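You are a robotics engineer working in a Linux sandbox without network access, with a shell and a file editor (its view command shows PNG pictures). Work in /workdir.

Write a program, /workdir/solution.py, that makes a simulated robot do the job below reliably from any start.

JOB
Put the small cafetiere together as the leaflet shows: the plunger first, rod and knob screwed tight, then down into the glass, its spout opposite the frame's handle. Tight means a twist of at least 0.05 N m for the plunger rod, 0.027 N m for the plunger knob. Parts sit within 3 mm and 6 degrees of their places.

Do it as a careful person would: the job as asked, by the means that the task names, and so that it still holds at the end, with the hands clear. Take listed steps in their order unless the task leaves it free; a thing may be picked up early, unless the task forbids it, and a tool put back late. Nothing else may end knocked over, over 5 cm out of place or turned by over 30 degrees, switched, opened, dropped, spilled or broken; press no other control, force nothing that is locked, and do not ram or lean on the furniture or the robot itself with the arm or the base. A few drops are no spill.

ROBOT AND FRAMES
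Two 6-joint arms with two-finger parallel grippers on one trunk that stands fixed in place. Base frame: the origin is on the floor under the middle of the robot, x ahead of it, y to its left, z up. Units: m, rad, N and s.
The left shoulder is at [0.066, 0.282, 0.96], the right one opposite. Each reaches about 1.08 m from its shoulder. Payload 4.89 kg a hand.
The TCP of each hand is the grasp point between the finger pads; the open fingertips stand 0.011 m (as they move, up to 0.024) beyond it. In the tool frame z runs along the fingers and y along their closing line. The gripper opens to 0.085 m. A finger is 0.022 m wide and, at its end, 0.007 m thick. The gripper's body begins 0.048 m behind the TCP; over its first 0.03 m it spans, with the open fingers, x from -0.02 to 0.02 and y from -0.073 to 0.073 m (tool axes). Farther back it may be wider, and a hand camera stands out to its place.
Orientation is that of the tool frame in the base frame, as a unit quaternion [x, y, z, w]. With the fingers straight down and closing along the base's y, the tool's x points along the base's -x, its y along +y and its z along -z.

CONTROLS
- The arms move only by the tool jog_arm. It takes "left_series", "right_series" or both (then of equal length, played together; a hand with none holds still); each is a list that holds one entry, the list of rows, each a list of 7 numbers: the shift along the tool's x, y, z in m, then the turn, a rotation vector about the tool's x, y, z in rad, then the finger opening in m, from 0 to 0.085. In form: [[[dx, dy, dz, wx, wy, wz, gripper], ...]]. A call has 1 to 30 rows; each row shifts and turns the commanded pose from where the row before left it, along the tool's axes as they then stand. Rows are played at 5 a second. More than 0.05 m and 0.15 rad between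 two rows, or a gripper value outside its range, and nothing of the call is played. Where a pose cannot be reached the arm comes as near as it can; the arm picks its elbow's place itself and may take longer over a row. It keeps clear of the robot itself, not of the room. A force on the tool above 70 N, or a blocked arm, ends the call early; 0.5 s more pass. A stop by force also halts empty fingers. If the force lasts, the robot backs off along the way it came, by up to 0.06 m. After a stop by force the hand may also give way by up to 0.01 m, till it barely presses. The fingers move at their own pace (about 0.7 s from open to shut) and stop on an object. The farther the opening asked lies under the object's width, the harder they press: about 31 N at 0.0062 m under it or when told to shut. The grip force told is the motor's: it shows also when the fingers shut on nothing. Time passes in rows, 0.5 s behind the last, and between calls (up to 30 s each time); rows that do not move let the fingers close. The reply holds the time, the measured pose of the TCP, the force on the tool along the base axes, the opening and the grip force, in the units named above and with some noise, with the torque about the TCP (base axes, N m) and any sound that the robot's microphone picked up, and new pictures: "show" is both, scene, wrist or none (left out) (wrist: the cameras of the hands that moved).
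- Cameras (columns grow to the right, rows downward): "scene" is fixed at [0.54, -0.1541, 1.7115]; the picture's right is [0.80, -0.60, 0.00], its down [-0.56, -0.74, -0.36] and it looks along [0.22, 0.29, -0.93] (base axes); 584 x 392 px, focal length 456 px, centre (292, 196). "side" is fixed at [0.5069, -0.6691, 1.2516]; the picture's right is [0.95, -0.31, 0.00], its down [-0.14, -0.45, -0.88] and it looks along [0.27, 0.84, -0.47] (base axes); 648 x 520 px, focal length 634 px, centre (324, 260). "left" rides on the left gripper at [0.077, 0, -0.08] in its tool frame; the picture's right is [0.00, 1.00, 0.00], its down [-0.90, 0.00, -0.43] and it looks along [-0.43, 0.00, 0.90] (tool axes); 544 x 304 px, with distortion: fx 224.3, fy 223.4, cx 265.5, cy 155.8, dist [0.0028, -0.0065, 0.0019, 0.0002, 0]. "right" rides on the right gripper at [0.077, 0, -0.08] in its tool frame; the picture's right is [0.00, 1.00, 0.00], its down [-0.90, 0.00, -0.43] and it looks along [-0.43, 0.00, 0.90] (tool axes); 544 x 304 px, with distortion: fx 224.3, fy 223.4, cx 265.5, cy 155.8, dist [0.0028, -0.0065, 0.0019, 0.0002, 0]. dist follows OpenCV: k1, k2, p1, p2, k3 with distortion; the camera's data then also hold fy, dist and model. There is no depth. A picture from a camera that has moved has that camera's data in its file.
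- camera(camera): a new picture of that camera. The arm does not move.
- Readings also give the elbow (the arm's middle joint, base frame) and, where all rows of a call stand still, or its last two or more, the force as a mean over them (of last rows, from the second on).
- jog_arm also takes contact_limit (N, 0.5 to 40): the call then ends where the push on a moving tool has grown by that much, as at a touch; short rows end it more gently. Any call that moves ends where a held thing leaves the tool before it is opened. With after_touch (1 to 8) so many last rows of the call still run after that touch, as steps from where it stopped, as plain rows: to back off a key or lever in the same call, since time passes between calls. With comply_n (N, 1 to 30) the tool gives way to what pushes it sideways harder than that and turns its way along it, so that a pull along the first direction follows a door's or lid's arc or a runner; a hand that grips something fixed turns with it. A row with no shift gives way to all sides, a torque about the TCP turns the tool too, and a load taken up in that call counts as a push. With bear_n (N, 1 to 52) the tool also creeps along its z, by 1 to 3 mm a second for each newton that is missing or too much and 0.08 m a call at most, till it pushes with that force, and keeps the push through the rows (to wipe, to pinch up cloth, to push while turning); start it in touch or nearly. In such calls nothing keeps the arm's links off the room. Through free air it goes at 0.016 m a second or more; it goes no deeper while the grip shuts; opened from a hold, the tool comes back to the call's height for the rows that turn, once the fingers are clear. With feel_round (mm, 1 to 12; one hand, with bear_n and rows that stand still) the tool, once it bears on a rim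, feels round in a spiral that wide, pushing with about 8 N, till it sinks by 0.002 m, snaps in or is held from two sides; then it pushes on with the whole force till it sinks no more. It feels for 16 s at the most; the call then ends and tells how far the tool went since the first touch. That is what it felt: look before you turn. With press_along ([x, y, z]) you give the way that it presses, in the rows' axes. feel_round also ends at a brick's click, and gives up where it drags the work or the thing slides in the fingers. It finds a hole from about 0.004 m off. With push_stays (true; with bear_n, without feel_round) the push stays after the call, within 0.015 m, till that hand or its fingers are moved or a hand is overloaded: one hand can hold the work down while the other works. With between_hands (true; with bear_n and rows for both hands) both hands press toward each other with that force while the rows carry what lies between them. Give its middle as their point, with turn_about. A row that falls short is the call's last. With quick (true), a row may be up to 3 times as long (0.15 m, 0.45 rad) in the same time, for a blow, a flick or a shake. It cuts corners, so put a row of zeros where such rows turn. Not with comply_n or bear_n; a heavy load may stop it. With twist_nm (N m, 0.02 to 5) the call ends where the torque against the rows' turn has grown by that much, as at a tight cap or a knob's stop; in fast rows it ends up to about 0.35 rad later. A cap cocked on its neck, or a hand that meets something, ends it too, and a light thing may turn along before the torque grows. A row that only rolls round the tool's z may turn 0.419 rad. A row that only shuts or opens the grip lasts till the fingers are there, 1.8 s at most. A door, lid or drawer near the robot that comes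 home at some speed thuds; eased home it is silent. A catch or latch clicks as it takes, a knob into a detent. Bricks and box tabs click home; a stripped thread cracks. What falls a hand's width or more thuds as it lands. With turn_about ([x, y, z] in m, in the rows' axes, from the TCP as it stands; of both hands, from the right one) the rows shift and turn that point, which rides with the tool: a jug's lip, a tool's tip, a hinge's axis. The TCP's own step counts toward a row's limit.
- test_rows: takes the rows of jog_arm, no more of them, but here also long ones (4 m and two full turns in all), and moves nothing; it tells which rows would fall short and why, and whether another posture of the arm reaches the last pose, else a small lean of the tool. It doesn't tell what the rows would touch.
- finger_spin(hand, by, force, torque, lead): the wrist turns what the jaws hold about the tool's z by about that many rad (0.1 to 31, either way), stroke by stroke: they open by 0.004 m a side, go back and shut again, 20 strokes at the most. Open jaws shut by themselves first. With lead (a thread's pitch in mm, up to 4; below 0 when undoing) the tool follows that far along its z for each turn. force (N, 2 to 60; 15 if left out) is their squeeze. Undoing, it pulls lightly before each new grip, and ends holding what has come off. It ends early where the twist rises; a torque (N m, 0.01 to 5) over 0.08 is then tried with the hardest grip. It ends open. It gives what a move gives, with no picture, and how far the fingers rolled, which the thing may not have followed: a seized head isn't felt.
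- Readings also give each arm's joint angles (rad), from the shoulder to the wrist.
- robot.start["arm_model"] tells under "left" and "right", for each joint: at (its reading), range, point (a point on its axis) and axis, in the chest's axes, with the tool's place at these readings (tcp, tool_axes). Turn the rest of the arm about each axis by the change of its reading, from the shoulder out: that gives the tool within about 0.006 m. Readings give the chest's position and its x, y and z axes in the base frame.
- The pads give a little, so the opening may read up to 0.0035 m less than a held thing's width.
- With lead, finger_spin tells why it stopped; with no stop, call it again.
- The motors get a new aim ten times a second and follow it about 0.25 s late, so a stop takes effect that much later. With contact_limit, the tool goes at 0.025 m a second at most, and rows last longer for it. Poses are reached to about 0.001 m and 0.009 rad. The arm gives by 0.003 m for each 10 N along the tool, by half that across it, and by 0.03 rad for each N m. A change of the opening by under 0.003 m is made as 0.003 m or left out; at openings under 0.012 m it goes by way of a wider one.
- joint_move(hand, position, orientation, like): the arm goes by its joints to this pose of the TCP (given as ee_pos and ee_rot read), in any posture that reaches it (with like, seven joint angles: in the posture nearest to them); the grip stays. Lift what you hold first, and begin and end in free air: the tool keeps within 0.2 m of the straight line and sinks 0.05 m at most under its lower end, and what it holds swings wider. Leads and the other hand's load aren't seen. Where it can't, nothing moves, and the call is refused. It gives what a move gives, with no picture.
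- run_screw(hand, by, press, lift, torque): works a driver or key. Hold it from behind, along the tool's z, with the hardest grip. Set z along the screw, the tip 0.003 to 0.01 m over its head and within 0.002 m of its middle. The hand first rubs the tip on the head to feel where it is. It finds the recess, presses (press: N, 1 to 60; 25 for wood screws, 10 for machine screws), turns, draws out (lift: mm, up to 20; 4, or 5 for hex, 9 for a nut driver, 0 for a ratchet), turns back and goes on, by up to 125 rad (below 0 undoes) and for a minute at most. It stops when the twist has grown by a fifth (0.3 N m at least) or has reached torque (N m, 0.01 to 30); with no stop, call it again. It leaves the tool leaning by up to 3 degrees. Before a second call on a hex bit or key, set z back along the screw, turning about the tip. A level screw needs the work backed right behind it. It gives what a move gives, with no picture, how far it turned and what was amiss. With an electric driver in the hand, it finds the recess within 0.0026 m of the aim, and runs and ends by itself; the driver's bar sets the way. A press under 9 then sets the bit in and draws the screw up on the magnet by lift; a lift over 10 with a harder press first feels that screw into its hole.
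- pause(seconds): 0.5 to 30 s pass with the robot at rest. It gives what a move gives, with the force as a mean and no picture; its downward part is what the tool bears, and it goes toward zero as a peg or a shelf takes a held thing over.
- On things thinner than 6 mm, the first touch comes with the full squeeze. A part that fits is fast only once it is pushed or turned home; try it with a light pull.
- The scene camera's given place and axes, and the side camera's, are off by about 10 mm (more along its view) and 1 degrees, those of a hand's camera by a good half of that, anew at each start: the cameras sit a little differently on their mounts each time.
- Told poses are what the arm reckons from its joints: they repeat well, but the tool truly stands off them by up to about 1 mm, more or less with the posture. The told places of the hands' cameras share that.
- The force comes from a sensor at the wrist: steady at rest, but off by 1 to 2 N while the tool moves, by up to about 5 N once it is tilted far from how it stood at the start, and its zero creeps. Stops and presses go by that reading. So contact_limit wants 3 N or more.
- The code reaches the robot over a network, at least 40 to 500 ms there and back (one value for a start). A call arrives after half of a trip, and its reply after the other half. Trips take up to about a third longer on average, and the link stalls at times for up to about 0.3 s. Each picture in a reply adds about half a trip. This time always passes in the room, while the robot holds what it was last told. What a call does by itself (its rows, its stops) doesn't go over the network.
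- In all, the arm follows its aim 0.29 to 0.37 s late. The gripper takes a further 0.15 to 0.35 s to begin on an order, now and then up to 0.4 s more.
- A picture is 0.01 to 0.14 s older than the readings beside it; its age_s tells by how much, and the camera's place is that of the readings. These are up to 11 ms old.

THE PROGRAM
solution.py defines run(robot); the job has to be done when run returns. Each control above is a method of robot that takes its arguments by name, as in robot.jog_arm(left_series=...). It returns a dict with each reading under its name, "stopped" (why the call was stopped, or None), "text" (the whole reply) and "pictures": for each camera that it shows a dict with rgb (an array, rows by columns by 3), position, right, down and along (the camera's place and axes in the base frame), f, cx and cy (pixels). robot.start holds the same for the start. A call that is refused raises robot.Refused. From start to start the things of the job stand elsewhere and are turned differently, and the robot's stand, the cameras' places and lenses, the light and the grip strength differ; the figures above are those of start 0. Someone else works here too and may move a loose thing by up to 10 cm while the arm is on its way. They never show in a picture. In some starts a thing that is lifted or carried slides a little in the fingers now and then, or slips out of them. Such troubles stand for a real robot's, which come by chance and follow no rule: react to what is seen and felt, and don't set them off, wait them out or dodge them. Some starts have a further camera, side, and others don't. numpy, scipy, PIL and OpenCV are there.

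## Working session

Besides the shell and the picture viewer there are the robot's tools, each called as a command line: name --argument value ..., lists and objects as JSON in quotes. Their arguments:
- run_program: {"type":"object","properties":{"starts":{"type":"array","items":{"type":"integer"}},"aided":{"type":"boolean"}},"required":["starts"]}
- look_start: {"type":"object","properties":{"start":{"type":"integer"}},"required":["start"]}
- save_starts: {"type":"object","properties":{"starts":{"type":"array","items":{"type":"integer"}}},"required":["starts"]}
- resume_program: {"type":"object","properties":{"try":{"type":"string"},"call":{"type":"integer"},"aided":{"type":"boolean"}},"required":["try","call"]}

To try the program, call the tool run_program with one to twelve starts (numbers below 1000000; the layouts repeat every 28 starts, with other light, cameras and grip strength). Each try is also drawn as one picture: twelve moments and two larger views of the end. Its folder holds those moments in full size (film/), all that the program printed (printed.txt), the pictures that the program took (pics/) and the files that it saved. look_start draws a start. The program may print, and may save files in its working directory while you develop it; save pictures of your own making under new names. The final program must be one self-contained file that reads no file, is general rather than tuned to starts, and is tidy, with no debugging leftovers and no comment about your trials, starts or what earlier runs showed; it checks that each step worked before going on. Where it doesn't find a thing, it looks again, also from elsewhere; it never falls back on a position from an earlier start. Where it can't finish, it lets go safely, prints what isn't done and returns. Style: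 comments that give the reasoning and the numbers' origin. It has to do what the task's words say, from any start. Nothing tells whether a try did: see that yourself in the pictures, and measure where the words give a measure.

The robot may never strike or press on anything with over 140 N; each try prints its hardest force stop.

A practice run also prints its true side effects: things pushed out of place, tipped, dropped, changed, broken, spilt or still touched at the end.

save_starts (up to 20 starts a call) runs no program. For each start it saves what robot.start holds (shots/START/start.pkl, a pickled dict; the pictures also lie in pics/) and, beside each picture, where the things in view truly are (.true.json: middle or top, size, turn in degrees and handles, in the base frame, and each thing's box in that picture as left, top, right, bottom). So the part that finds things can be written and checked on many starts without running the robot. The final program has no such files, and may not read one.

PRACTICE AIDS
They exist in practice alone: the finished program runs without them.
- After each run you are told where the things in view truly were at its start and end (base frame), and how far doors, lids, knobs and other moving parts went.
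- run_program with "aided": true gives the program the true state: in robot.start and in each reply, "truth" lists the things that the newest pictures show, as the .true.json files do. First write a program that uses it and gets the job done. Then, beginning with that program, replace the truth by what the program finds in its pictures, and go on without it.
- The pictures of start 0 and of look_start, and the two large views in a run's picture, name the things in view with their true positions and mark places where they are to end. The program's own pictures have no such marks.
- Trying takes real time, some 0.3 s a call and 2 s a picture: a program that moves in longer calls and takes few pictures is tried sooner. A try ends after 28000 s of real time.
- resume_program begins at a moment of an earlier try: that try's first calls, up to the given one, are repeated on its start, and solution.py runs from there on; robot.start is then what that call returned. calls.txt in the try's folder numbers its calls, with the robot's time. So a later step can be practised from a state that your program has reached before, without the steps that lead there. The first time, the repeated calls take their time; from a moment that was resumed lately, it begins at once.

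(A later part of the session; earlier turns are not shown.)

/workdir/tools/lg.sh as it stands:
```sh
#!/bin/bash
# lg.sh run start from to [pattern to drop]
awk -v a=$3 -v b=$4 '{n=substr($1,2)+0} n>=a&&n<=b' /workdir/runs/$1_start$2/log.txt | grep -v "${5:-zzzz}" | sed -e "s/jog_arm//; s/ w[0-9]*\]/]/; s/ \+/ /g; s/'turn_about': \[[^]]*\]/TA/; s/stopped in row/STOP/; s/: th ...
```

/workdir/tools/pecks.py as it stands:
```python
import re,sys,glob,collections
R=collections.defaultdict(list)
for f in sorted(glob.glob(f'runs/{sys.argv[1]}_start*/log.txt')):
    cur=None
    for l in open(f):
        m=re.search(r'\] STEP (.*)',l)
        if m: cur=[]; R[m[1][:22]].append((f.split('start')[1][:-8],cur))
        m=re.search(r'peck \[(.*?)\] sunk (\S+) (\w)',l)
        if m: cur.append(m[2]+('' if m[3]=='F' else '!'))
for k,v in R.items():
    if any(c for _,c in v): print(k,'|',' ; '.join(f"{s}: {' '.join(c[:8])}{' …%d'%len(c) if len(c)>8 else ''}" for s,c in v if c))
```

run_program --starts '[140,141,142,143,144,145,146,147,148,149,150,151]' --aided true

```text
start 140: the program ran to its end; ended at 833 s after 359 calls; force stops 0; side effects: none; picture: runs/022_start140/film.png
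truly, at the start (base frame, m): cafetiere frame middle [0.76, 0.047, 0.785], turned 63.0 degrees; cafetiere glass middle [0.909, 0.203, 0.805], turned 132.0 degrees; cross plate middle [0.74, 0.239, 0.753], turned 58.0 degrees; fine filter middle [0.751, -0.164, 0.769], turned 87.0 degrees; coarse filter middle [0.747, -0.246, 0.769], turned 87.0 degrees; spiral plate middle [0.755, -0.082, 0.771], turned 87.0 degrees; lid strainer middle [0.934, 0.037, 0.752], turned -27.0 degrees; domed lid middle [0.846, -0.111, 0.769], turned -2.0 degrees; plunger rod middle [0.827, -0.252, 0.818], turned 87.0 degrees; plunger knob middle [0.722, 0.378, 0.751], turned -76.0 degrees; drying rack middle [0.789, -0.166, 0.758], turned -93.0 degrees; ring burr middle [0.72, -0.44, 0.752], turned 90.0 degrees; crank knob middle [0.82, -0.43, 0.757], turned 90.0 degrees; grounds drawer middle [0.721, -0.54, 0.76], turned -90.0 degrees; bean hopper middle [0.88, -0.53, 0.763], turned 90.0 degrees
truly, at the end (base frame, m): cafetiere frame middle [0.76, 0.047, 0.785], turned 63.0 degrees; cafetiere glass middle [0.75, 0.027, 0.813], turned 64.0 degrees; cross plate middle [0.751, 0.027, 0.765], turned 68.0 degrees; fine filter middle [0.751, 0.027, 0.759], turned 81.0 degrees; coarse filter middle [0.75, 0.027, 0.762], turned 96.0 degrees; spiral plate middle [0.75, 0.027, 0.767], turned 111.0 degrees; lid strainer middle [0.751, 0.027, 0.878], turned 122.0 degrees; domed lid middle [0.751, 0.027, 0.892], turned 154.0 degrees; plunger rod middle [0.751, 0.027, 0.844], turned 121.0 degrees; plunger knob middle [0.751, 0.027, 0.921], turned 69.0 degrees; ring burr middle [0.72, -0.44, 0.752], turned 90.0 degrees; grounds drawer middle [0.721, -0.54, 0.76], turned -90.0 degrees
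The cafetiere is together.

start 141: the program ran to its end; ended at 835 s after 382 calls; force stops 0; side effects: none; picture: runs/022_start141/film.png
truly, at the start (base frame, m): cafetiere frame middle [0.797, 0.269, 0.785], turned -151.0 degrees; cafetiere glass middle [0.849, 0.149, 0.805], turned 9.0 degrees; cross plate middle [1.005, -0.002, 0.753], turned -86.0 degrees; fine filter middle [0.783, -0.126, 0.769], turned 74.0 degrees; coarse filter middle [0.761, -0.205, 0.769], turned 74.0 degrees; spiral plate middle [0.805, -0.047, 0.771], turned 74.0 degrees; lid strainer middle [0.887, -0.11, 0.77], turned 119.0 degrees; domed lid middle [1.016, -0.263, 0.752], turned -87.0 degrees; plunger rod middle [0.837, -0.23, 0.818], turned 74.0 degrees; plunger knob middle [0.849, 0.037, 0.751], turned 51.0 degrees; drying rack middle [0.82, -0.136, 0.758], turned -106.0 degrees; ring burr middle [0.82, -0.49, 0.752], turned 90.0 degrees; crank knob middle [0.92, -0.48, 0.757], turned 90.0 degrees
truly, at the end (base frame, m): cafetiere frame middle [0.797, 0.269, 0.785], turned -150.0 degrees; cafetiere glass middle [0.816, 0.28, 0.813], turned -151.0 degrees; cross plate middle [0.817, 0.28, 0.765], turned 102.0 degrees; fine filter middle [0.817, 0.28, 0.759], turned -67.0 degrees; coarse filter middle [0.817, 0.279, 0.762], turned -38.0 degrees; spiral plate middle [0.816, 0.279, 0.767], turned -38.0 degrees; lid strainer middle [0.817, 0.28, 0.878], turned 160.0 degrees; domed lid middle [0.817, 0.28, 0.892], turned -16.0 degrees; plunger rod middle [0.817, 0.28, 0.844], turned -61.0 degrees; plunger knob middle [0.817, 0.28, 0.921], turned 98.0 degrees
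The cafetiere is together.

start 142: the program ran to its end; ended at 1076 s after 440 calls; force stops 0; side effects: none; picture: runs/022_start142/film.png
truly, at the start (base frame, m): cafetiere frame middle [0.874, 0.229, 0.785], turned -47.0 degrees; cafetiere glass middle [0.883, 0.376, 0.805], turned -48.0 degrees; cross plate middle [0.647, -0.116, 0.753], turned -91.0 degrees; fine filter middle [0.733, -0.117, 0.769], turned 92.0 degrees; coarse filter middle [0.735, -0.199, 0.769], turned 92.0 degrees; spiral plate middle [0.731, -0.035, 0.771], turned 92.0 degrees; lid strainer middle [0.931, -0.029, 0.752], turned 65.0 degrees; domed lid middle [0.919, -0.136, 0.752], turned 77.0 degrees; plunger rod middle [0.815, -0.199, 0.818], turned 92.0 degrees; plunger knob middle [0.711, 0.144, 0.751], turned -62.0 degrees; ring burr middle [0.72, -0.44, 0.752], turned 90.0 degrees; drying rack middle [0.771, -0.116, 0.758], turned -88.0 degrees; crank knob middle [0.82, -0.43, 0.757], turned 90.0 degrees; grounds drawer middle [0.721, -0.54, 0.76], turned -90.0 degrees
truly, at the end (base frame, m): cafetiere frame middle [0.874, 0.229, 0.785], turned -47.0 degrees; cafetiere glass middle [0.858, 0.246, 0.813], turned -45.0 degrees; cross plate middle [0.858, 0.246, 0.765], turned -136.0 degrees; fine filter middle [0.858, 0.245, 0.759], turned 44.0 degrees; coarse filter middle [0.859, 0.245, 0.762], turned 14.0 degrees; spiral plate middle [0.859, 0.245, 0.767], turned 45.0 degrees; lid strainer middle [0.858, 0.245, 0.878], turned -150.0 degrees; domed lid middle [0.858, 0.245, 0.892], turned -128.0 degrees; plunger rod middle [0.858, 0.246, 0.844], turned 54.0 degrees; plunger knob middle [0.858, 0.246, 0.921], turned 111.0 degrees; ring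 burr middle [0.72, -0.44, 0.752], turned 90.0 degrees; grounds drawer middle [0.721, -0.54, 0.76], turned -90.0 degrees
Could not screw the plunger rod tight: the plunger rod turns without getting tight.
Could not set the glass into the frame, spout opposite the handle: the cafetiere frame is not where it was.
The cafetiere is together.

start 143: the program ran to its end; ended at 876 s after 381 calls; force stops 0; side effects: none; picture: runs/022_start143/film.png
truly, at the start (base frame, m): cafetiere frame middle [0.703, 0.278, 0.785], turned 83.0 degrees; cafetiere glass middle [0.827, 0.269, 0.805], turned 155.0 degrees; cross plate middle [0.836, 0.148, 0.753], turned 166.0 degrees; fine filter middle [0.742, -0.075, 0.769], turned 90.0 degrees; coarse filter middle [0.742, -0.157, 0.769], turned 90.0 degrees; spiral plate middle [0.742, 0.007, 0.771], turned 90.0 degrees; lid strainer middle [0.65, -0.134, 0.752], turned -57.0 degrees; domed lid middle [0.907, -0.128, 0.752], turned -87.0 degrees; plunger rod middle [0.822, -0.16, 0.818], turned 90.0 degrees; plunger knob middle [0.85, 0.356, 0.751], turned -149.0 degrees; ring burr middle [0.72, -0.39, 0.752], turned 90.0 degrees; crank knob middle [0.82, -0.38, 0.757], turned 90.0 degrees; drying rack middle [0.78, -0.075, 0.758], turned -90.0 degrees; grounds drawer middle [0.721, -0.49, 0.76], turned -90.0 degrees; bean hopper middle [0.88, -0.48, 0.763], turned 90.0 degrees
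truly, at the end (base frame, m): cafetiere frame middle [0.704, 0.277, 0.785], turned 86.0 degrees; cafetiere glass middle [0.702, 0.254, 0.813], turned 82.0 degrees; cross plate middle [0.702, 0.254, 0.765], turned -159.0 degrees; fine filter middle [0.701, 0.253, 0.759], turned 126.0 degrees; coarse filter middle [0.701, 0.253, 0.762], turned 126.0 degrees; spiral plate middle [0.702, 0.253, 0.767], turned 125.0 degrees; lid strainer middle [0.702, 0.254, 0.878], turned 58.0 degrees; domed lid middle [0.701, 0.254, 0.892], turned 58.0 degrees; plunger rod middle [0.702, 0.254, 0.844], turned 149.0 degrees; plunger knob middle [0.702, 0.254, 0.921], turned 46.0 degrees; grounds drawer middle [0.721, -0.49, 0.76], turned -90.0 degrees; crank middle [0.665, -0.629, 0.752], turned -90.0 degrees; ring burr middle [0.72, -0.39, 0.752], turned 90.0 degrees
The cafetiere is together.

start 144: the program ran to its end; ended at 858 s after 395 calls; force stops 0; side effects: none; picture: runs/022_start144/film.png
truly, at the start (base frame, m): cafetiere frame middle [0.824, 0.264, 0.785], turned -3.0 degrees; cafetiere glass middle [0.724, 0.102, 0.805], turned 106.0 degrees; cross plate middle [0.673, 0.298, 0.753], turned 43.0 degrees; fine filter middle [0.791, -0.139, 0.769], turned 92.0 degrees; coarse filter middle [0.794, -0.221, 0.769], turned 92.0 degrees; spiral plate middle [0.789, -0.057, 0.771], turned 92.0 degrees; lid strainer middle [0.691, -0.143, 0.752], turned -67.0 degrees; domed lid middle [0.977, -0.15, 0.752], turned 133.0 degrees; plunger rod middle [0.874, -0.222, 0.818], turned 92.0 degrees; plunger knob middle [0.927, 0.173, 0.751], turned 174.0 degrees; drying rack middle [0.829, -0.138, 0.758], turned -88.0 degrees; ring burr middle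 [0.77, -0.49, 0.752], turned 90.0 degrees; crank knob middle [0.87, -0.48, 0.757], turned 90.0 degrees
truly, at the end (base frame, m): cafetiere frame middle [0.824, 0.264, 0.785], turned -3.0 degrees; cafetiere glass middle [0.802, 0.266, 0.813], turned -5.0 degrees; cross plate middle [0.802, 0.267, 0.765], turned 161.0 degrees; fine filter middle [0.802, 0.266, 0.759], turned -152.0 degrees; coarse filter middle [0.802, 0.266, 0.762], turned -93.0 degrees; spiral plate middle [0.803, 0.267, 0.767], turned -155.0 degrees; lid strainer middle [0.802, 0.266, 0.878], turned 38.0 degrees; domed lid middle [0.802, 0.267, 0.892], turned -135.0 degrees; plunger rod middle [0.802, 0.267, 0.844], turned -142.0 degrees; plunger knob middle [0.802, 0.267, 0.921], turned -107.0 degrees
The cafetiere is together.

start 145: the program ran to its end; ended at 975 s after 399 calls; force stops 0; side effects: none; picture: runs/022_start145/film.png
truly, at the start (base frame, m): cafetiere frame middle [0.754, 0.275, 0.785], turned -166.0 degrees; cafetiere glass middle [0.893, 0.436, 0.805], turned -6.0 degrees; cross plate middle [0.911, 0.173, 0.753], turned -87.0 degrees; fine filter middle [0.74, -0.073, 0.769], turned 74.0 degrees; coarse filter middle [0.717, -0.152, 0.769], turned 74.0 degrees; spiral plate middle [0.763, 0.005, 0.771], turned 74.0 degrees; lid strainer middle [0.966, 0.014, 0.752], turned -30.0 degrees; domed lid middle [0.865, -0.171, 0.76], turned 157.0 degrees; plunger rod middle [0.792, -0.178, 0.818], turned 74.0 degrees; plunger knob middle [0.809, 0.14, 0.751], turned -154.0 degrees; drying rack middle [0.776, -0.084, 0.758], turned -106.0 degrees; ring burr middle [0.77, -0.39, 0.752], turned 90.0 degrees
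truly, at the end (base frame, m): cafetiere frame middle [0.754, 0.275, 0.785], turned -166.0 degrees; cafetiere glass middle [0.775, 0.28, 0.813], turned -165.0 degrees; cross plate middle [0.776, 0.28, 0.765], turned 149.0 degrees; fine filter middle [0.776, 0.281, 0.759], turned -3.0 degrees; coarse filter middle [0.775, 0.28, 0.762], turned -46.0 degrees; spiral plate middle [0.776, 0.28, 0.767], turned -17.0 degrees; lid strainer middle [0.776, 0.28, 0.878], turned -34.0 degrees; domed lid middle [0.777, 0.28, 0.892], turned 167.0 degrees; plunger rod middle [0.776, 0.28, 0.844], turned -35.0 degrees; plunger knob middle [0.776, 0.28, 0.921], turned -164.0 degrees
Could not lay the cross plate out: the cross plate is not where it was.
Could not put the spiral plate on: the left hand did not get where it was sent (stopped in row 4 (left hand): the held thing left the tool; the commanded pose is now the measured one).
Could not put the domed lid on: the right hand did not get where it was sent (stopped in row 4 (right hand): the held thing left the tool; the commanded pose is now the measured one).
The cafetiere is together.

start 146: the program ran to its end; ended at 877 s after 359 calls; force stops 0; side effects: none; picture: runs/022_start146/film.png
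truly, at the start (base frame, m): cafetiere frame middle [0.805, 0.485, 0.785], turned 92.0 degrees; cafetiere glass middle [0.676, 0.499, 0.805], turned 178.0 degrees; cross plate middle [0.673, 0.162, 0.753], turned -106.0 degrees; fine filter middle [0.742, -0.025, 0.769], turned 90.0 degrees; coarse filter middle [0.742, -0.107, 0.769], turned 90.0 degrees; spiral plate middle [0.742, 0.057, 0.771], turned 90.0 degrees; lid strainer middle [0.91, 0.146, 0.752], turned -77.0 degrees; domed lid middle [0.798, -0.203, 0.752], turned -155.0 degrees; plunger rod middle [0.822, -0.11, 0.818], turned 90.0 degrees; plunger knob middle [0.651, 0.333, 0.751], turned 161.0 degrees; drying rack middle [0.78, -0.025, 0.758], turned -90.0 degrees
truly, at the end (base frame, m): cafetiere frame middle [0.805, 0.485, 0.785], turned 92.0 degrees; cafetiere glass middle [0.807, 0.463, 0.813], turned 92.0 degrees; cross plate middle [0.806, 0.463, 0.765], turned 21.0 degrees; fine filter middle [0.807, 0.462, 0.759], turned -136.0 degrees; coarse filter middle [0.807, 0.463, 0.762], turned -144.0 degrees; spiral plate middle [0.807, 0.463, 0.767], turned -159.0 degrees; lid strainer middle [0.806, 0.462, 0.878], turned 0.0 degrees; domed lid middle [0.806, 0.463, 0.892], turned -58.0 degrees; plunger rod middle [0.806, 0.463, 0.844], turned -121.0 degrees; plunger knob middle [0.806, 0.463, 0.921], turned -16.0 degrees; crank middle [0.665, -0.579, 0.752], turned -90.0 degrees; grounds drawer middle [0.721, -0.44, 0.76], turned -90.0 degrees
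The cafetiere is together.

start 147: the program ran to its end; ended at 709 s after 349 calls; force stops 0; side effects: none; picture: runs/022_start147/film.png
truly, at the start (base frame, m): cafetiere frame middle [0.832, 0.212, 0.785], turned -69.0 degrees; cafetiere glass middle [0.786, 0.407, 0.805], turned 44.0 degrees; cross plate middle [0.686, 0.099, 0.753], turned -105.0 degrees; fine filter middle [0.793, -0.108, 0.769], turned 60.0 degrees; coarse filter middle [0.751, -0.179, 0.769], turned 60.0 degrees; spiral plate middle [0.835, -0.038, 0.771], turned 60.0 degrees; lid strainer middle [0.634, -0.014, 0.752], turned 88.0 degrees; domed lid middle [0.648, -0.186, 0.752], turned -89.0 degrees; plunger rod middle [0.819, -0.222, 0.818], turned 60.0 degrees; plunger knob middle [0.691, 0.264, 0.751], turned 63.0 degrees
truly, at the end (base frame, m): cafetiere frame middle [0.832, 0.212, 0.785], turned -70.0 degrees; cafetiere glass middle [0.825, 0.234, 0.813], turned -70.0 degrees; cross plate middle [0.825, 0.234, 0.765], turned 83.0 degrees; fine filter middle [0.825, 0.235, 0.759], turned -112.0 degrees; coarse filter middle [0.825, 0.235, 0.762], turned -113.0 degrees; spiral plate middle [0.825, 0.234, 0.767], turned -113.0 degrees; lid strainer middle [0.825, 0.235, 0.878], turned 166.0 degrees; domed lid middle [0.825, 0.235, 0.892], turned -10.0 degrees; plunger rod middle [0.825, 0.234, 0.844], turned -135.0 degrees; plunger knob middle [0.825, 0.234, 0.921], turned 126.0 degrees; grounds drawer middle [0.721, -0.49, 0.76], turned -90.0 degrees; crank middle [0.665, -0.629, 0.752], turned -90.0 degrees; ring burr middle [0.72, -0.39, 0.752], turned 90.0 degrees
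The cafetiere is together.

start 148: the program ran to its end; ended at 831 s after 359 calls; force stops 0; side effects: none; picture: runs/022_start148/film.png
truly, at the start (base frame, m): cafetiere frame middle [0.78, 0.137, 0.785], turned -32.0 degrees; cafetiere glass middle [0.899, 0.319, 0.805], turned -23.0 degrees; cross plate middle [0.739, 0.359, 0.753], turned 108.0 degrees; fine filter middle [0.744, -0.125, 0.769], turned 89.0 degrees; coarse filter middle [0.743, -0.207, 0.769], turned 89.0 degrees; spiral plate middle [0.744, -0.043, 0.771], turned 89.0 degrees; lid strainer middle [0.632, 0.146, 0.752], turned 175.0 degrees; domed lid middle [0.927, 0.068, 0.752], turned -43.0 degrees; plunger rod middle [0.823, -0.211, 0.818], turned 89.0 degrees; plunger knob middle [0.66, 0.024, 0.751], turned 87.0 degrees; ring burr middle [0.72, -0.39, 0.752], turned 90.0 degrees; drying rack middle [0.782, -0.126, 0.758], turned -91.0 degrees; crank knob middle [0.82, -0.38, 0.757], turned 90.0 degrees; grounds drawer middle [0.721, -0.49, 0.76], turned -90.0 degrees
truly, at the end (base frame, m): cafetiere frame middle [0.78, 0.137, 0.785], turned -32.0 degrees; cafetiere glass middle [0.761, 0.149, 0.813], turned -30.0 degrees; cross plate middle [0.761, 0.148, 0.765], turned 117.0 degrees; fine filter middle [0.76, 0.148, 0.759], turned 127.0 degrees; coarse filter middle [0.76, 0.148, 0.762], turned 158.0 degrees; spiral plate middle [0.761, 0.148, 0.767], turned 127.0 degrees; lid strainer middle [0.76, 0.149, 0.878], turned -55.0 degrees; domed lid middle [0.76, 0.148, 0.892], turned 53.0 degrees; plunger rod middle [0.761, 0.148, 0.844], turned 105.0 degrees; plunger knob middle [0.761, 0.148, 0.921], turned -121.0 degrees; grounds drawer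 middle [0.721, -0.49, 0.76], turned -90.0 degrees; crank middle [0.665, -0.629, 0.752], turned -90.0 degrees; ring burr middle [0.72, -0.39, 0.752], turned 90.0 degrees
The cafetiere is together.

start 149: the program ran to its end; ended at 937 s after 383 calls; force stops 0; side effects: none; picture: runs/022_start149/film.png
truly, at the start (base frame, m): cafetiere frame middle [0.865, 0.32, 0.785], turned 81.0 degrees; cafetiere glass middle [0.751, 0.369, 0.805], turned 65.0 degrees; cross plate middle [0.773, 0.137, 0.753], turned -91.0 degrees; fine filter middle [0.788, -0.228, 0.769], turned 92.0 degrees; coarse filter middle [0.791, -0.31, 0.769], turned 92.0 degrees; spiral plate middle [0.785, -0.146, 0.771], turned 92.0 degrees; lid strainer middle [0.971, -0.175, 0.752], turned -64.0 degrees; domed lid middle [0.951, -0.364, 0.752], turned -113.0 degrees; plunger rod middle [0.871, -0.31, 0.818], turned 92.0 degrees; plunger knob middle [0.733, 0.217, 0.751], turned 127.0 degrees
truly, at the end (base frame, m): cafetiere frame middle [0.865, 0.32, 0.785], turned 81.0 degrees; cafetiere glass middle [0.862, 0.298, 0.813], turned 82.0 degrees; cross plate middle [0.862, 0.298, 0.765], turned 63.0 degrees; fine filter middle [0.862, 0.297, 0.759], turned -143.0 degrees; coarse filter middle [0.862, 0.298, 0.762], turned -146.0 degrees; spiral plate middle [0.862, 0.297, 0.767], turned -132.0 degrees; lid strainer middle [0.862, 0.298, 0.878], turned 136.0 degrees; domed lid middle [0.862, 0.298, 0.892], turned 169.0 degrees; plunger rod middle [0.862, 0.298, 0.844], turned -134.0 degrees; plunger knob middle [0.862, 0.298, 0.921], turned -41.0 degrees
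The cafetiere is together.

start 150: the program ran to its end; ended at 794 s after 393 calls; force stops 0; side effects: none; picture: runs/022_start150/film.png
truly, at the start (base frame, m): cafetiere frame middle [0.718, 0.184, 0.785], turned 84.0 degrees; cafetiere glass middle [0.851, 0.491, 0.805], turned -19.0 degrees; cross plate middle [0.909, 0.226, 0.753], turned 87.0 degrees; fine filter middle [0.76, -0.115, 0.769], turned 84.0 degrees; coarse filter middle [0.751, -0.197, 0.769], turned 84.0 degrees; spiral plate middle [0.769, -0.034, 0.771], turned 84.0 degrees; lid strainer middle [0.977, 0.11, 0.752], turned -43.0 degrees; domed lid middle [0.798, -0.306, 0.752], turned 165.0 degrees; plunger rod middle [0.83, -0.208, 0.818], turned 84.0 degrees; plunger knob middle [0.903, 0.334, 0.751], turned -78.0 degrees; drying rack middle [0.798, -0.119, 0.758], turned -96.0 degrees
truly, at the end (base frame, m): cafetiere frame middle [0.718, 0.184, 0.785], turned 83.0 degrees; cafetiere glass middle [0.715, 0.162, 0.813], turned 84.0 degrees; cross plate middle [0.715, 0.161, 0.765], turned -143.0 degrees; fine filter middle [0.715, 0.161, 0.759], turned -145.0 degrees; coarse filter middle [0.716, 0.162, 0.762], turned -88.0 degrees; spiral plate middle [0.715, 0.162, 0.767], turned -119.0 degrees; lid strainer middle [0.716, 0.161, 0.878], turned -123.0 degrees; domed lid middle [0.716, 0.161, 0.892], turned 87.0 degrees; plunger rod middle [0.715, 0.161, 0.844], turned -122.0 degrees; plunger knob middle [0.715, 0.161, 0.921], turned -174.0 degrees
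The cafetiere is together.

start 151: the program ran to its end; ended at 862 s after 378 calls; force stops 0; side effects: none; picture: runs/022_start151/film.png
truly, at the start (base frame, m): cafetiere frame middle [0.819, 0.257, 0.785], turned -176.0 degrees; cafetiere glass middle [0.751, 0.078, 0.805], turned -149.0 degrees; cross plate middle [0.933, -0.023, 0.753], turned -170.0 degrees; fine filter middle [0.751, -0.142, 0.769], turned 90.0 degrees; coarse filter middle [0.752, -0.224, 0.769], turned 90.0 degrees; spiral plate middle [0.751, -0.06, 0.771], turned 90.0 degrees; lid strainer middle [0.921, 0.098, 0.752], turned 79.0 degrees; domed lid middle [0.657, -0.028, 0.752], turned 104.0 degrees; plunger rod middle [0.832, -0.226, 0.818], turned 90.0 degrees; plunger knob middle [0.619, 0.216, 0.751], turned 42.0 degrees; drying rack middle [0.789, -0.142, 0.758], turned -90.0 degrees
truly, at the end (base frame, m): cafetiere frame middle [0.82, 0.257, 0.785], turned -177.0 degrees; cafetiere glass middle [0.843, 0.258, 0.813], turned -177.0 degrees; cross plate middle [0.844, 0.258, 0.765], turned 163.0 degrees; fine filter middle [0.843, 0.258, 0.759], turned 62.0 degrees; coarse filter middle [0.844, 0.258, 0.762], turned 77.0 degrees; spiral plate middle [0.844, 0.258, 0.767], turned 92.0 degrees; lid strainer middle [0.843, 0.258, 0.878], turned 176.0 degrees; domed lid middle [0.844, 0.259, 0.892], turned -116.0 degrees; plunger rod middle [0.843, 0.258, 0.844], turned 86.0 degrees; plunger knob middle [0.843, 0.258, 0.921], turned -178.0 degrees; ring burr middle [0.72, -0.44, 0.752], turned 90.0 degrees; grounds drawer middle [0.721, -0.54, 0.76], turned -90.0 degrees
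The cafetiere is together.
```

```bash
cd /workdir; grep -h "bearings\|refine\|glass miss\|take cafetiere" runs/022_start143/log.txt | cut -c1-170; echo; grep -h "TROUBLE\|survey" runs/022_start14[25]/log.txt | cut -c1-420; for s in 140 141 142 143 144 145 146 147 148 149 150 151; do grep -h "bearings" runs/022_start$s/log.txt | tail -1 | cut -c1-140; done
```

```text
[4 t11 w51]    bearings glass 334.9 true 335.0 [-0.   0.6  0. ] frame 83.2 true 83.0 [0.6 0.4 0. ]
[351 t792 w3846]    refine cafetiere glass 335.3 0.5
[351 t792 w3846]    bearings glass 335.1 true 334.0 [-0.3 -0.6  0. ] frame 83.5 true 83.0 [ 0.8 -0.1  0. ]
[351 t792 w3846] glass miss -71.6 False
[351 t792 w3847] take cafetiere glass left pitch -0.95 [195. 120.]
[378 t865 w4590]    refine cafetiere glass 263.6 0.1
[380 t872 w4615]    refine cafetiere frame 85.3 1.8
[380 t872 w4615]    bearings glass 263.6 true 262.0 [-0.7  0.7  0. ] frame 84.4 true 86.0 [-1.1  0.7  0. ]
[380 t872 w4615] glass miss 0.9 True

[4 t11 w61] survey [] fine filtr[-1.9  0.4  0. ]0.59 coarse fit[-1.9  0.9  0. ]0.61 cafetieref[-0.7 -0.5  0. ]0.32 plunger ko[-2.   0.6  0. ]0.62 lid straie[-2.1  0.4  0. ]0.42 cross plae[-1.9  0.6  0. ]0.49 spiral plt[-1.8  0.4  0. ]0.48 plunger rd[-1.7 -0.6  0. ]0.40 domed lid[-1.9  0.3  0. ]0.49 cafetiereg[-1.   0.7  0. ]0.23
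[166 t394 w1872] TROUBLE the plunger rod turns without getting tight
[172 t413 w1947] survey [] cross plae[-0.9 -0.1  0. ]0.43 cafetieref[-0.7 -0.4  0. ]0.32 plunger ko[-2.1  0.3  0. ]0.64 lid straie[-1.  1.  0.]0.39 domed lid[-1.6  0.3  0. ]0.46 cafetiereg[-0.6  0.7  0. ]0.22
[393 t946 w4701] TROUBLE the cafetiere frame is not where it was
[401 t973 w4914] survey [] cafetieref[-0.8 -0.3  0. ]0.33 cafetiereg[-1.   0.1  0. ]0.34
[4 t10 w66] survey [] fine filtr[-0.7 -0.7  0. ]0.57 coarse fit[-1.3 -0.4  0. ]0.55 cafetieref[-1.3 -0.4  0. ]0.39 plunger ko[-0.  -1.2  0. ]0.62 lid straie[-1.  -1.6  0. ]0.45 cross plae[-0.3 -1.9  0. ]0.42 spiral plt[-0.3 -0.3  0. ]0.46 plunger rd[ 0.3 -1.   0. ]0.36 domed lid[-2.9  0.5 11. ]0.48 cafetiereg[-0.1 -1.   0. ]0.34
[9 t46 w134] TROUBLE the cross plate is not where it was
[14 t62 w194] survey [] fine filtr[-0.7 -0.4  0. ]0.58 coarse fit[-1.4 -0.5  0. ]0.55 cafetieref[-1.3 -0.5  0. ]0.39 plunger ko[-0.4 -0.9  0. ]0.64 lid straie[-1.  -1.4  0. ]0.45 cross plae[-0.6 -1.3  0. ]0.45 spiral plt[-0.3 -0.2  0. ]0.47 plunger rd[-0.2 -0.3  0. ]0.39 domed lid[-4.4  0.9 10.7]0.48 cafetiereg[-0.3 -1.1  0. ]0.32
[88 t218 w819] TROUBLE the left hand did not get where it was sent (stopped in row 4 (left hand): the held thing left the tool; the commanded pose is now the measured one)
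[93 t234 w921] survey [] cross plae[ 0.6 -1.3  0. ]0.43 cafetieref[-1.1 -0.3  0. ]0.39 plunger ko[-0.4 -1.3  0. ]0.65 lid straie[-0.7 -1.8  0. ]0.47 plunger rd[-0.2 -0.5  0. ]0.40 domed lid[-3.2  0.5 11.3]0.48 cafetiereg[ 0.4 -1.3  0. ]0.32 spiral plt[-0.5 -0.6  0. ]0.47
[236 t573 w2370] TROUBLE the right hand did not get where it was sent (stopped in row 4 (right hand): the held thing left the tool; the commanded pose is now the measured one)
[241 t588 w2443] survey [] cross plae[-0.4 -0.8  0. ]0.35 cafetieref[-1.4 -0.3  0. ]0.39 plunger ko[-0.7 -1.1  0. ]0.62 cafetiereg[-0.3 -1.   0. ]0.34 domed lid[-0.7 -0.9  0. ]0.47
[358 t828 w4255]    bearings glass 242.4 true 244.0 [1.9 1.  0. ] frame 63.4 true 63.0 [2.3 1.5 0. ]
[381 t832 w4413]    bearings glass 29.5 true 29.0 [ 0.8 -0.4  0. ] frame 209.3 true 210.0 [-0.1 -0.9  0. ]
[439 t1070 w5499]    bearings glass 133.2 true 135.0 [-0.  -0.8  0. ] frame 313.2 true 313.0 [-0.3 -0.7  0. ]
[380 t872 w4615]    bearings glass 263.6 true 262.0 [-0.7  0.7  0. ] frame 84.4 true 86.0 [-1.1  0.7  0. ]
[394 t853 w4310]    bearings glass 177.1 true 175.0 [-0.9  1.2  0. ] frame 356.2 true 357.0 [0.1 2.  0. ]
[398 t972 w4693]    bearings glass 14.5 true 15.0 [1.  0.3 0. ] frame 192.9 true 194.0 [-0.4 -0.2  0. ]
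[358 t873 w4489]    bearings glass 272.3 true 272.0 [-0.9 -0.5  0. ] frame 92.4 true 92.0 [0.3 0.5 0. ]
[348 t704 w3666]    bearings glass 110.7 true 110.0 [-0.1  0.5  0. ] frame 289.5 true 290.0 [0.8 0.9 0. ]
[358 t826 w4063]    bearings glass 149.0 true 150.0 [-0.8 -0.5  0. ] frame 329.1 true 328.0 [-0.3 -0.7  0. ]
[382 t932 w4770]    bearings glass 261.4 true 262.0 [0.1 2.  0. ] frame 81.4 true 81.0 [0.6 2.7 0. ]
[392 t790 w3918]    bearings glass 263.3 true 264.0 [ 0.4 -0.9  0. ] frame 84.0 true 83.0 [ 0.2 -0.1  0. ]
[377 t858 w4264]    bearings glass 2.8 true 3.0 [-0.5  0.7  0. ] frame 183.6 true 183.0 [-0.4  0.5  0. ]
```

```bash
cd /workdir; grep -h "tight\|stroke" runs/022_start142/log.txt | cut -c1-170; python tools/pecks.py 022 | cut -c1-250
```

```text
[121 t254 w1095] STEP screw the plunger rod tight
[132 t281 w1231] stroke 6.5 z 0.8879 F 4.8 [0.762, 0.079, 0.836] 107.0 -92.0
[134 t291 w1275] stroke 12.3 z 0.8873 F 5.2 [0.762, 0.079, 0.835] 135.0 -93.0
[136 t301 w1341] stroke 18.1 z 0.8866 F 5.6 [0.762, 0.079, 0.835] 163.0 -93.0
[138 t311 w1401] stroke 23.9 z 0.8861 F 5.9 [0.762, 0.079, 0.834] -169.0 -94.0
[140 t321 w1473] stroke 29.7 z 0.8856 F 6.2 [0.762, 0.079, 0.833] -141.0 -94.0
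[142 t331 w1524] stroke 35.5 z 0.8852 F 6.0 [0.762, 0.079, 0.833] -111.0 -95.0
[144 t341 w1606] stroke 41.3 z 0.8839 F 5.5 [0.762, 0.079, 0.832] -36.0 108.0
[146 t352 w1674] stroke 47.1 z 0.8827 F 6.0 [0.762, 0.079, 0.832] 51.0 -164.0
[166 t394 w1872] TROUBLE the plunger rod turns without getting tight
[172 t413 w1947] STEP screw the plunger rod tight
[183 t461 w2086] stroke 52.7 z 0.8881 F 4.7 [0.761, 0.077, 0.832] 170.0 -45.0
[185 t471 w2147] stroke 58.5 z 0.8866 F 3.5 [0.762, 0.077, 0.832] -73.0 73.0
[211 t522 w2386] tight plunger rod 12.5 -88.0 -88.0 64.0
[306 t714 w3136] STEP screw the plunger knob tight
[315 t737 w3230] stroke 6.5 z 0.929 F 4.9 [0.762, 0.077, 0.913] -46.0 63.0
[317 t747 w3301] stroke 12.3 z 0.9281 F 5.0 [0.763, 0.077, 0.913] -19.0 63.0
[319 t757 w3353] stroke 18.1 z 0.927 F 5.2 [0.763, 0.076, 0.912] 9.0 63.0
[321 t767 w3421] stroke 23.9 z 0.9265 F 4.5 [0.763, 0.076, 0.911] 36.0 63.0
[323 t777 w3491] stroke 29.7 z 0.9256 F 5.0 [0.764, 0.076, 0.91] 64.0 62.0
[325 t787 w3567] stroke 35.5 z 0.9248 F 5.4 [0.763, 0.077, 0.91] 92.0 62.0
[327 t797 w3645] stroke 41.3 z 0.9245 F 7.8 [0.763, 0.077, 0.909] 120.0 -133.0
[329 t807 w3724] stroke 47.1 z 0.9243 F 6.6 [0.764, 0.077, 0.909] 148.0 -103.0
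[341 t830 w3876] tight plunger knob 10.5 130.0 74.0 -117.0
put the fine filter on | 140: 16.2 ; 141: 1.5! 1.8! 1.4! 16.8 ; 142: 16.4 ; 143: 16.2 ; 144: 16.3 ; 145: 16.3 ; 146: 15.9 ; 147: 16.0 ; 148: 15.8 ; 149: 15.5 ; 150: 16.0 ; 151: 16.3
put the coarse filter  | 140: 12.7 ; 141: 13.1 ; 142: 12.9 ; 143: 13.1 ; 144: 12.9 ; 145: 13.1 ; 146: 12.5 ; 147: 13.1 ; 148: 12.6 ; 149: 1.0! 12.8 ; 150: 13.4 ; 151: 13.3
put the spiral plate o | 140: 9.4 ; 141: 9.2 ; 142: 10.5 ; 143: 9.5 ; 144: 9.8 ; 145: 9.4 ; 146: 10.4 ; 147: 9.6 ; 148: 9.4 ; 149: 10.1 ; 150: 9.4 ; 151: 2.1! 9.5
put the plunger rod on | 140: 4.5! ; 141: 4.7! ; 142: 3.2! ; 143: 4.2! ; 144: 4.8! ; 145: 4.3! ; 146: 0.4! 3.3 0.4! 3.2 4.8! ; 147: 4.5! ; 148: 4.5! ; 149: -0.3! 2.9 -0.5! 2.8 4.1! ; 150: 4.3! ; 151: 4.2!
put the lid strainer o | 140: 5.6 7.9 ; 141: 5.5 9.1 ; 142: 6.3 -0.4! 7.1 ; 143: 5.9 7.8 ; 144: 6.2 7.9 ; 145: 5.3 8.5 ; 146: 6.2 7.9 ; 147: 6.0 -0.7! 8.6 ; 148: 5.8 7.6 ; 149: 5.3 -1.2! 8.5 ; 150: 2.8! 3.3! 3.1! 2.1! 2.0! 3.9! 6.3 7.7 ; 151: 6.1 -1.
put the domed lid on | 140: 5.4 8.1 ; 141: 5.9 8.1 ; 142: 6.2 7.9 ; 143: 5.9 8.8 ; 144: 5.6 8.2 ; 145: 5.5 8.1 ; 146: 6.3 8.1 ; 147: 5.6 8.6 ; 148: 5.7 7.2 ; 149: 6.2 8.3 ; 150: 5.9 8.3 ; 151: 6.0 7.1
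put the plunger knob o | 140: 4.3! ; 141: 2.4! 4.0! 3.6! ; 142: 4.6! ; 143: 0.9! 3.7 1.8! 3.4 3.7! ; 144: 3.7! ; 145: 3.8! ; 146: 4.5! ; 147: 3.9! ; 148: 4.3! ; 149: 4.5! ; 150: 2.8! ; 151: 3.3!
lower the plunger into | 140: 12.1 ; 141: 11.6 ; 142: 12.1 ; 143: 11.8 ; 144: 11.6 ; 145: 12.2 ; 146: 12.1 ; 147: 12.3 ; 148: 12.6 ; 149: 11.7 ; 150: 11.5 ; 151: 12.0
set the glass into the | 140: 11.6 ; 141: 12.7 ; 142: 12.5 ; 143: 11.9 ; 144: 11.3 ; 145: 11.7 ; 146: 11.3 ; 147: 12.6 ; 148: 11.7 ; 149: 11.6 ; 150: 12.8 ; 151: 12.4
```

```bash
cd /workdir; W=170 tools/lg.sh 022 142 160 166 | sed 's/q7.*//' ; W=170 tools/lg.sh 022 142 203 211; for s in 140 141 143 144 145 146 147 148 149 150 151; do grep -h "twist_nm" runs/022_start$s/log.txt | head -1 | sed 's/.*} //' | cut -c1-250; done
```

```text
[160 t383] l n1 p[0.752, 0.0779, 0.7886] F[0.3, -1.0, 0.7] Tz0.08 op0.0128 
[161 t384] l n3 p[0.752, 0.0779, 0.7885] F[-0.2, -0.4, 6.1] Tz0.07 op0.0128 
[162 t386] l n3 p[0.7521, 0.0778, 0.7884] F[-0.4, -0.1, 8.3] Tz0.06 op0.0128 
[163 t387] l n3 p[0.7522, 0.0777, 0.7884] F[-0.5, 0.0, 9.9] Tz0.05 op0.0128 
[164 t389] l n3 p[0.7524, 0.0776, 0.7884] F[-0.2, -0.5, 9.8] Tz0.08 op0.0128 
[165 t391] l n3 p[0.7522, 0.0777, 0.7883] F[1.7, -1.5, 10.8] Tz0.06 op0.0128 
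[166 t394] {TA, 'twist_nm': 0.06} l n9 p[0.753, 0.0827, 0.787] F[0.6, -1.1, 7.2] Tz0.05 op0.0128 
[166 t394] drift [1. 4.8 4.5] [ 0.278 -0.006 0.343]
[166 t394] TROUBLE the rod turns without getting tight
[203 t509] l n3 p[0.7535, 0.0719, 0.7887] F[-0.8, 0.4, 12.6] Tz0.06 op0.0124 
[204 t511] l n3 p[0.7533, 0.0719, 0.7886] F[1.2, -0.5, 13.9] Tz0.03 op0.0124 
[204 t511] drift [ 0.4 -0.7 6.9] [ 0.006 -0.011 -0.005]
[205 t512] {TA, 'twist_nm': 0.06} l n9 p[0.7531, 0.0718, 0.7886] F[0.0, -0.7, 2.6] Tz-0.02 op0.0124 STOP 2 (left hand): the torque grew by the amount asked; the commanded
[206 t514] l n3 p[0.7531, 0.0718, 0.7885] F[-0.4, 0.5, 7.1] Tz0.02 op0.0124 
[207 t515] l n3 p[0.7532, 0.0717, 0.7884] F[-1.0, 0.9, 11.0] Tz0.02 op0.0124 
[208 t517] l n3 p[0.7534, 0.0715, 0.7883] F[-1.0, 1.3, 13.1] Tz0.03 op0.0124 
[209 t519] l n3 p[0.7537, 0.0713, 0.7884] F[-0.4, 1.0, 13.2] Tz0.02 op0.0124 
[210 t520] l n3 p[0.7538, 0.0712, 0.7884] F[-0.3, 0.5, 13.2] Tz0.03 op0.0124 
[211 t522] {TA} l n5 p[0.7525, 0.0737, 0.7877] F[-0.2, -1.6, 12.4] Tz0.14 op0.0128 
[211 t522] drift [-0.5 2. 5.6] [ 0.189 -0.011 0.221]
[211 t522] tight rod 12.5 -88.0 -88.0 64.0
l n9 p[0.6722, 0.1893, 0.7888] F[-2.1, 0.0, 0.8] Tz0.0 op0.0123 q7 0.347 stopped in row 3 (left hand): the torque grew by the amount asked; the commanded pose is now the measured one 
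l n9 p[0.7621, 0.061, 0.7878] F[1.1, -1.5, 0.6] Tz0.07 op0.0129 q7 0.161 stopped in row 9 (left hand): the torque grew by the amount asked; the commanded pose is now the measured one 
r n9 p[0.6848, 0.1099, 0.788] F[1.8, -0.6, -1.1] Tz0.08 op0.0125 q7 -0.396 stopped in row 3 (right hand): the torque grew by the amount asked; the commanded pose is now the measured one 
r n9 p[0.7953, 0.0227, 0.7898] F[0.0, -1.5, 0.7] Tz-0.11 op0.013 q7 -1.857 stopped in row 3 (right hand): the torque grew by the amount asked; the commanded pose is now the measured one 
l n9 p[0.7233, 0.1145, 0.7883] F[-0.5, 0.8, 2.9] Tz-0.11 op0.0128 q7 0.457 stopped in row 3 (left hand): the torque grew by the amount asked; the commanded pose is now the measured one 
l n9 p[0.6633, 0.1569, 0.789] F[-0.3, -2.3, 2.7] Tz0.07 op0.0125 q7 0.483 stopped in row 2 (left hand): the torque grew by the amount asked; the commanded pose is now the measured one 
r n9 p[0.6826, 0.0916, 0.7881] F[-0.7, 0.1, 0.9] Tz-0.12 op0.0129 q7 -0.431 stopped in row 3 (right hand): the torque grew by the amount asked; the commanded pose is now the measured one 
r n9 p[0.7244, 0.0412, 0.7888] F[0.3, -0.8, 1.7] Tz0.0 op0.0128 q7 -0.613 stopped in row 2 (right hand): the torque grew by the amount asked; the commanded pose is now the measured one 
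r n9 p[0.7423, 0.0088, 0.7877] F[2.6, 0.1, 1.7] Tz0.15 op0.013 q7 -0.091 stopped in row 8 (right hand): the torque grew by the amount asked; the commanded pose is now the measured one 
r n9 p[0.7934, 0.0554, 0.7885] F[0.0, -4.1, -1.7] Tz-0.09 op0.0128 q7 -1.491 stopped in row 4 (right hand): the torque grew by the amount asked; the commanded pose is now the measured one 
l n9 p[0.6833, 0.1654, 0.7889] F[-2.5, 0.0, 0.0] Tz-0.09 op0.0127 q7 0.454 stopped in row 2 (left hand): the torque grew by the amount asked; the commanded pose is now the measured one 
```

```bash
cd /workdir; W=190 tools/lg.sh 022 142 383 394; W=160 tools/lg.sh 022 145 84 88;  W=160 tools/lg.sh 022 145 232 236
```

```text
[383 t924] l n2 p[0.8803, 0.3753, 0.9647] F[-1.4, 1.3, 1.4] Tz-0.16 op0.0848 
[384 t926] l n2 p[0.8803, 0.3744, 0.9646] F[-1.4, 1.2, 1.9] Tz-0.14 op0.0848 
[385 t932] {CL: 7} l n24 p[0.8805, 0.3742, 0.8485] F[-1.2, 1.8, 1.7] Tz-0.1 op0.0848 
[386 t933] l n2 p[0.88, 0.375, 0.8455] F[-1.1, 1.0, 1.8] Tz-0.07 op0.0848 
[387 t936] l n1 p[0.8801, 0.375, 0.8455] F[-1.2, 1.1, 1.7] Tz-0.09 op0.068 
[388 t937] PIC l n1 p[0.8801, 0.375, 0.8455] F[-1.3, 1.1, 1.6] Tz-0.11 op0.068 
[388 t937] held err [ 0.9 -1.8 -0.4]
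[388 t937] inhand glass 0.59 [-0.1 2. 0.2] 0.009 err [ 0.9 -1.8 -0.4] tilt 0 op 0.068
[389 t939] l n4 p[0.8802, 0.3744, 0.8651] F[-1.1, 1.4, -1.9] Tz-0.13 op0.068 
[390 t941] l n8 p[0.8593, 0.2418, 0.9809] F[-0.9, 1.6, -1.0] Tz-0.09 op0.068 
[391 t942] PIC l n1 p[0.8595, 0.2422, 0.9812] F[-0.9, 1.9, -1.0] Tz-0.09 op0.068 
[391 t942] inhand glass 0.61 [-0.6 2. 0.2] 0.009 err [ 0.4 -0.4 0.3] tilt 1 op 0.068
[391 t942] look frame moved [0. 0. 0.] sup 0.0 share 0.0 err [ 0.1 -0.3 0. ]
[392 t944] l n4 p[0.8586, 0.2433, 0.9816] F[-1.2, 1.7, -1.7] Tz-0.14 op0.068 
[393 t946] PIC l n1 p[0.8586, 0.2433, 0.9816] F[-1.2, 1.5, -1.9] Tz-0.13 op0.068 
[393 t946] inhand glass 0.59 [-0.4 2.1 0.2] 0.01 err [-0.2 -1.2 -0.3] tilt 0 op 0.068
[393 t946] look frame moved [0. 0. 0.] sup 0.0 share 0.0 err [ 0.1 -0.3 0. ]
[393 t946] TROUBLE the frame is not where it was
[394 t948] l n8 p[0.8798, 0.3744, 0.8833] F[-0.9, 1.3, -1.5] Tz-0.08 op0.068 
[84 t213] {CL: 7} l n6 p[0.7628, 0.0056, 0.785] F[0.1, 0.1, 0.6] Tz-0.01 op0.0691 
[85 t214] l n2 p[0.7617, 0.0056, 0.7832] F[0.1, -0.1, 0.6] Tz-0.03 op0.0691 
[86 t216] l n1 p[0.7618, 0.0056, 0.7833] F[0.3, -0.2, 0.7] Tz-0.03 op0.0572 
[87 t217] PIC l n1 p[0.7618, 0.0056, 0.7833] F[0.1, 0.1, 0.8] Tz-0.03 op0.0572 
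[87 t217] held err [-0.1 0.6 0. ]
[87 t217] inhand spiral plate 0.68 [ 0.6 -0.9 -0.8] -0.001 err [-0.1 0.6 0. ] tilt 0 op 0.0572
[88 t218] l n4 p[0.7617, 0.0056, 0.8035] F[-0.8, 0.1, -0.3] Tz-0.04 op0.0511 STOP 4 (left hand): the held thing left the tool; the commanded pose is now the mea
[88 t218] TROUBLE the left hand did not get where it was sent (STOP 4 (left hand): the held thing left the tool; the commanded pose is now the measured one)
[232 t567] r n2 p[0.8675, -0.1694, 0.7915] F[-0.7, 0.1, -0.7] Tz0.02 op0.0403 
[233 t568] r n1 p[0.8674, -0.1695, 0.7904] F[0.0, 0.4, -0.5] Tz0.0 op0.0236 
[234 t569] PIC r n1 p[0.8674, -0.1695, 0.7904] F[-0.4, 0.3, -0.6] Tz0.01 op0.0236 
[234 t569] held err [-2.6 1.3 9.3]
[234 t569] inhand domed lid 0.57 [-0.1 0.2 0.6] 0.005 err [-2.6 1.3 9.3] tilt 15 op 0.0236
[235 t571] r n4 p[0.8673, -0.1694, 0.8101] F[0.2, 0.7, -1.7] Tz-0.05 op0.0236 
[236 t573] r n15 p[0.8665, -0.1692, 0.9733] F[-0.1, 0.0, -0.5] Tz0.0 op0.0 STOP 4 (right hand): the held thing left the tool; the commanded pose is now the meas
[236 t573] TROUBLE the right hand did not get where it was sent (STOP 4 (right hand): the held thing left the tool; the commanded pose is now the measured one)
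```

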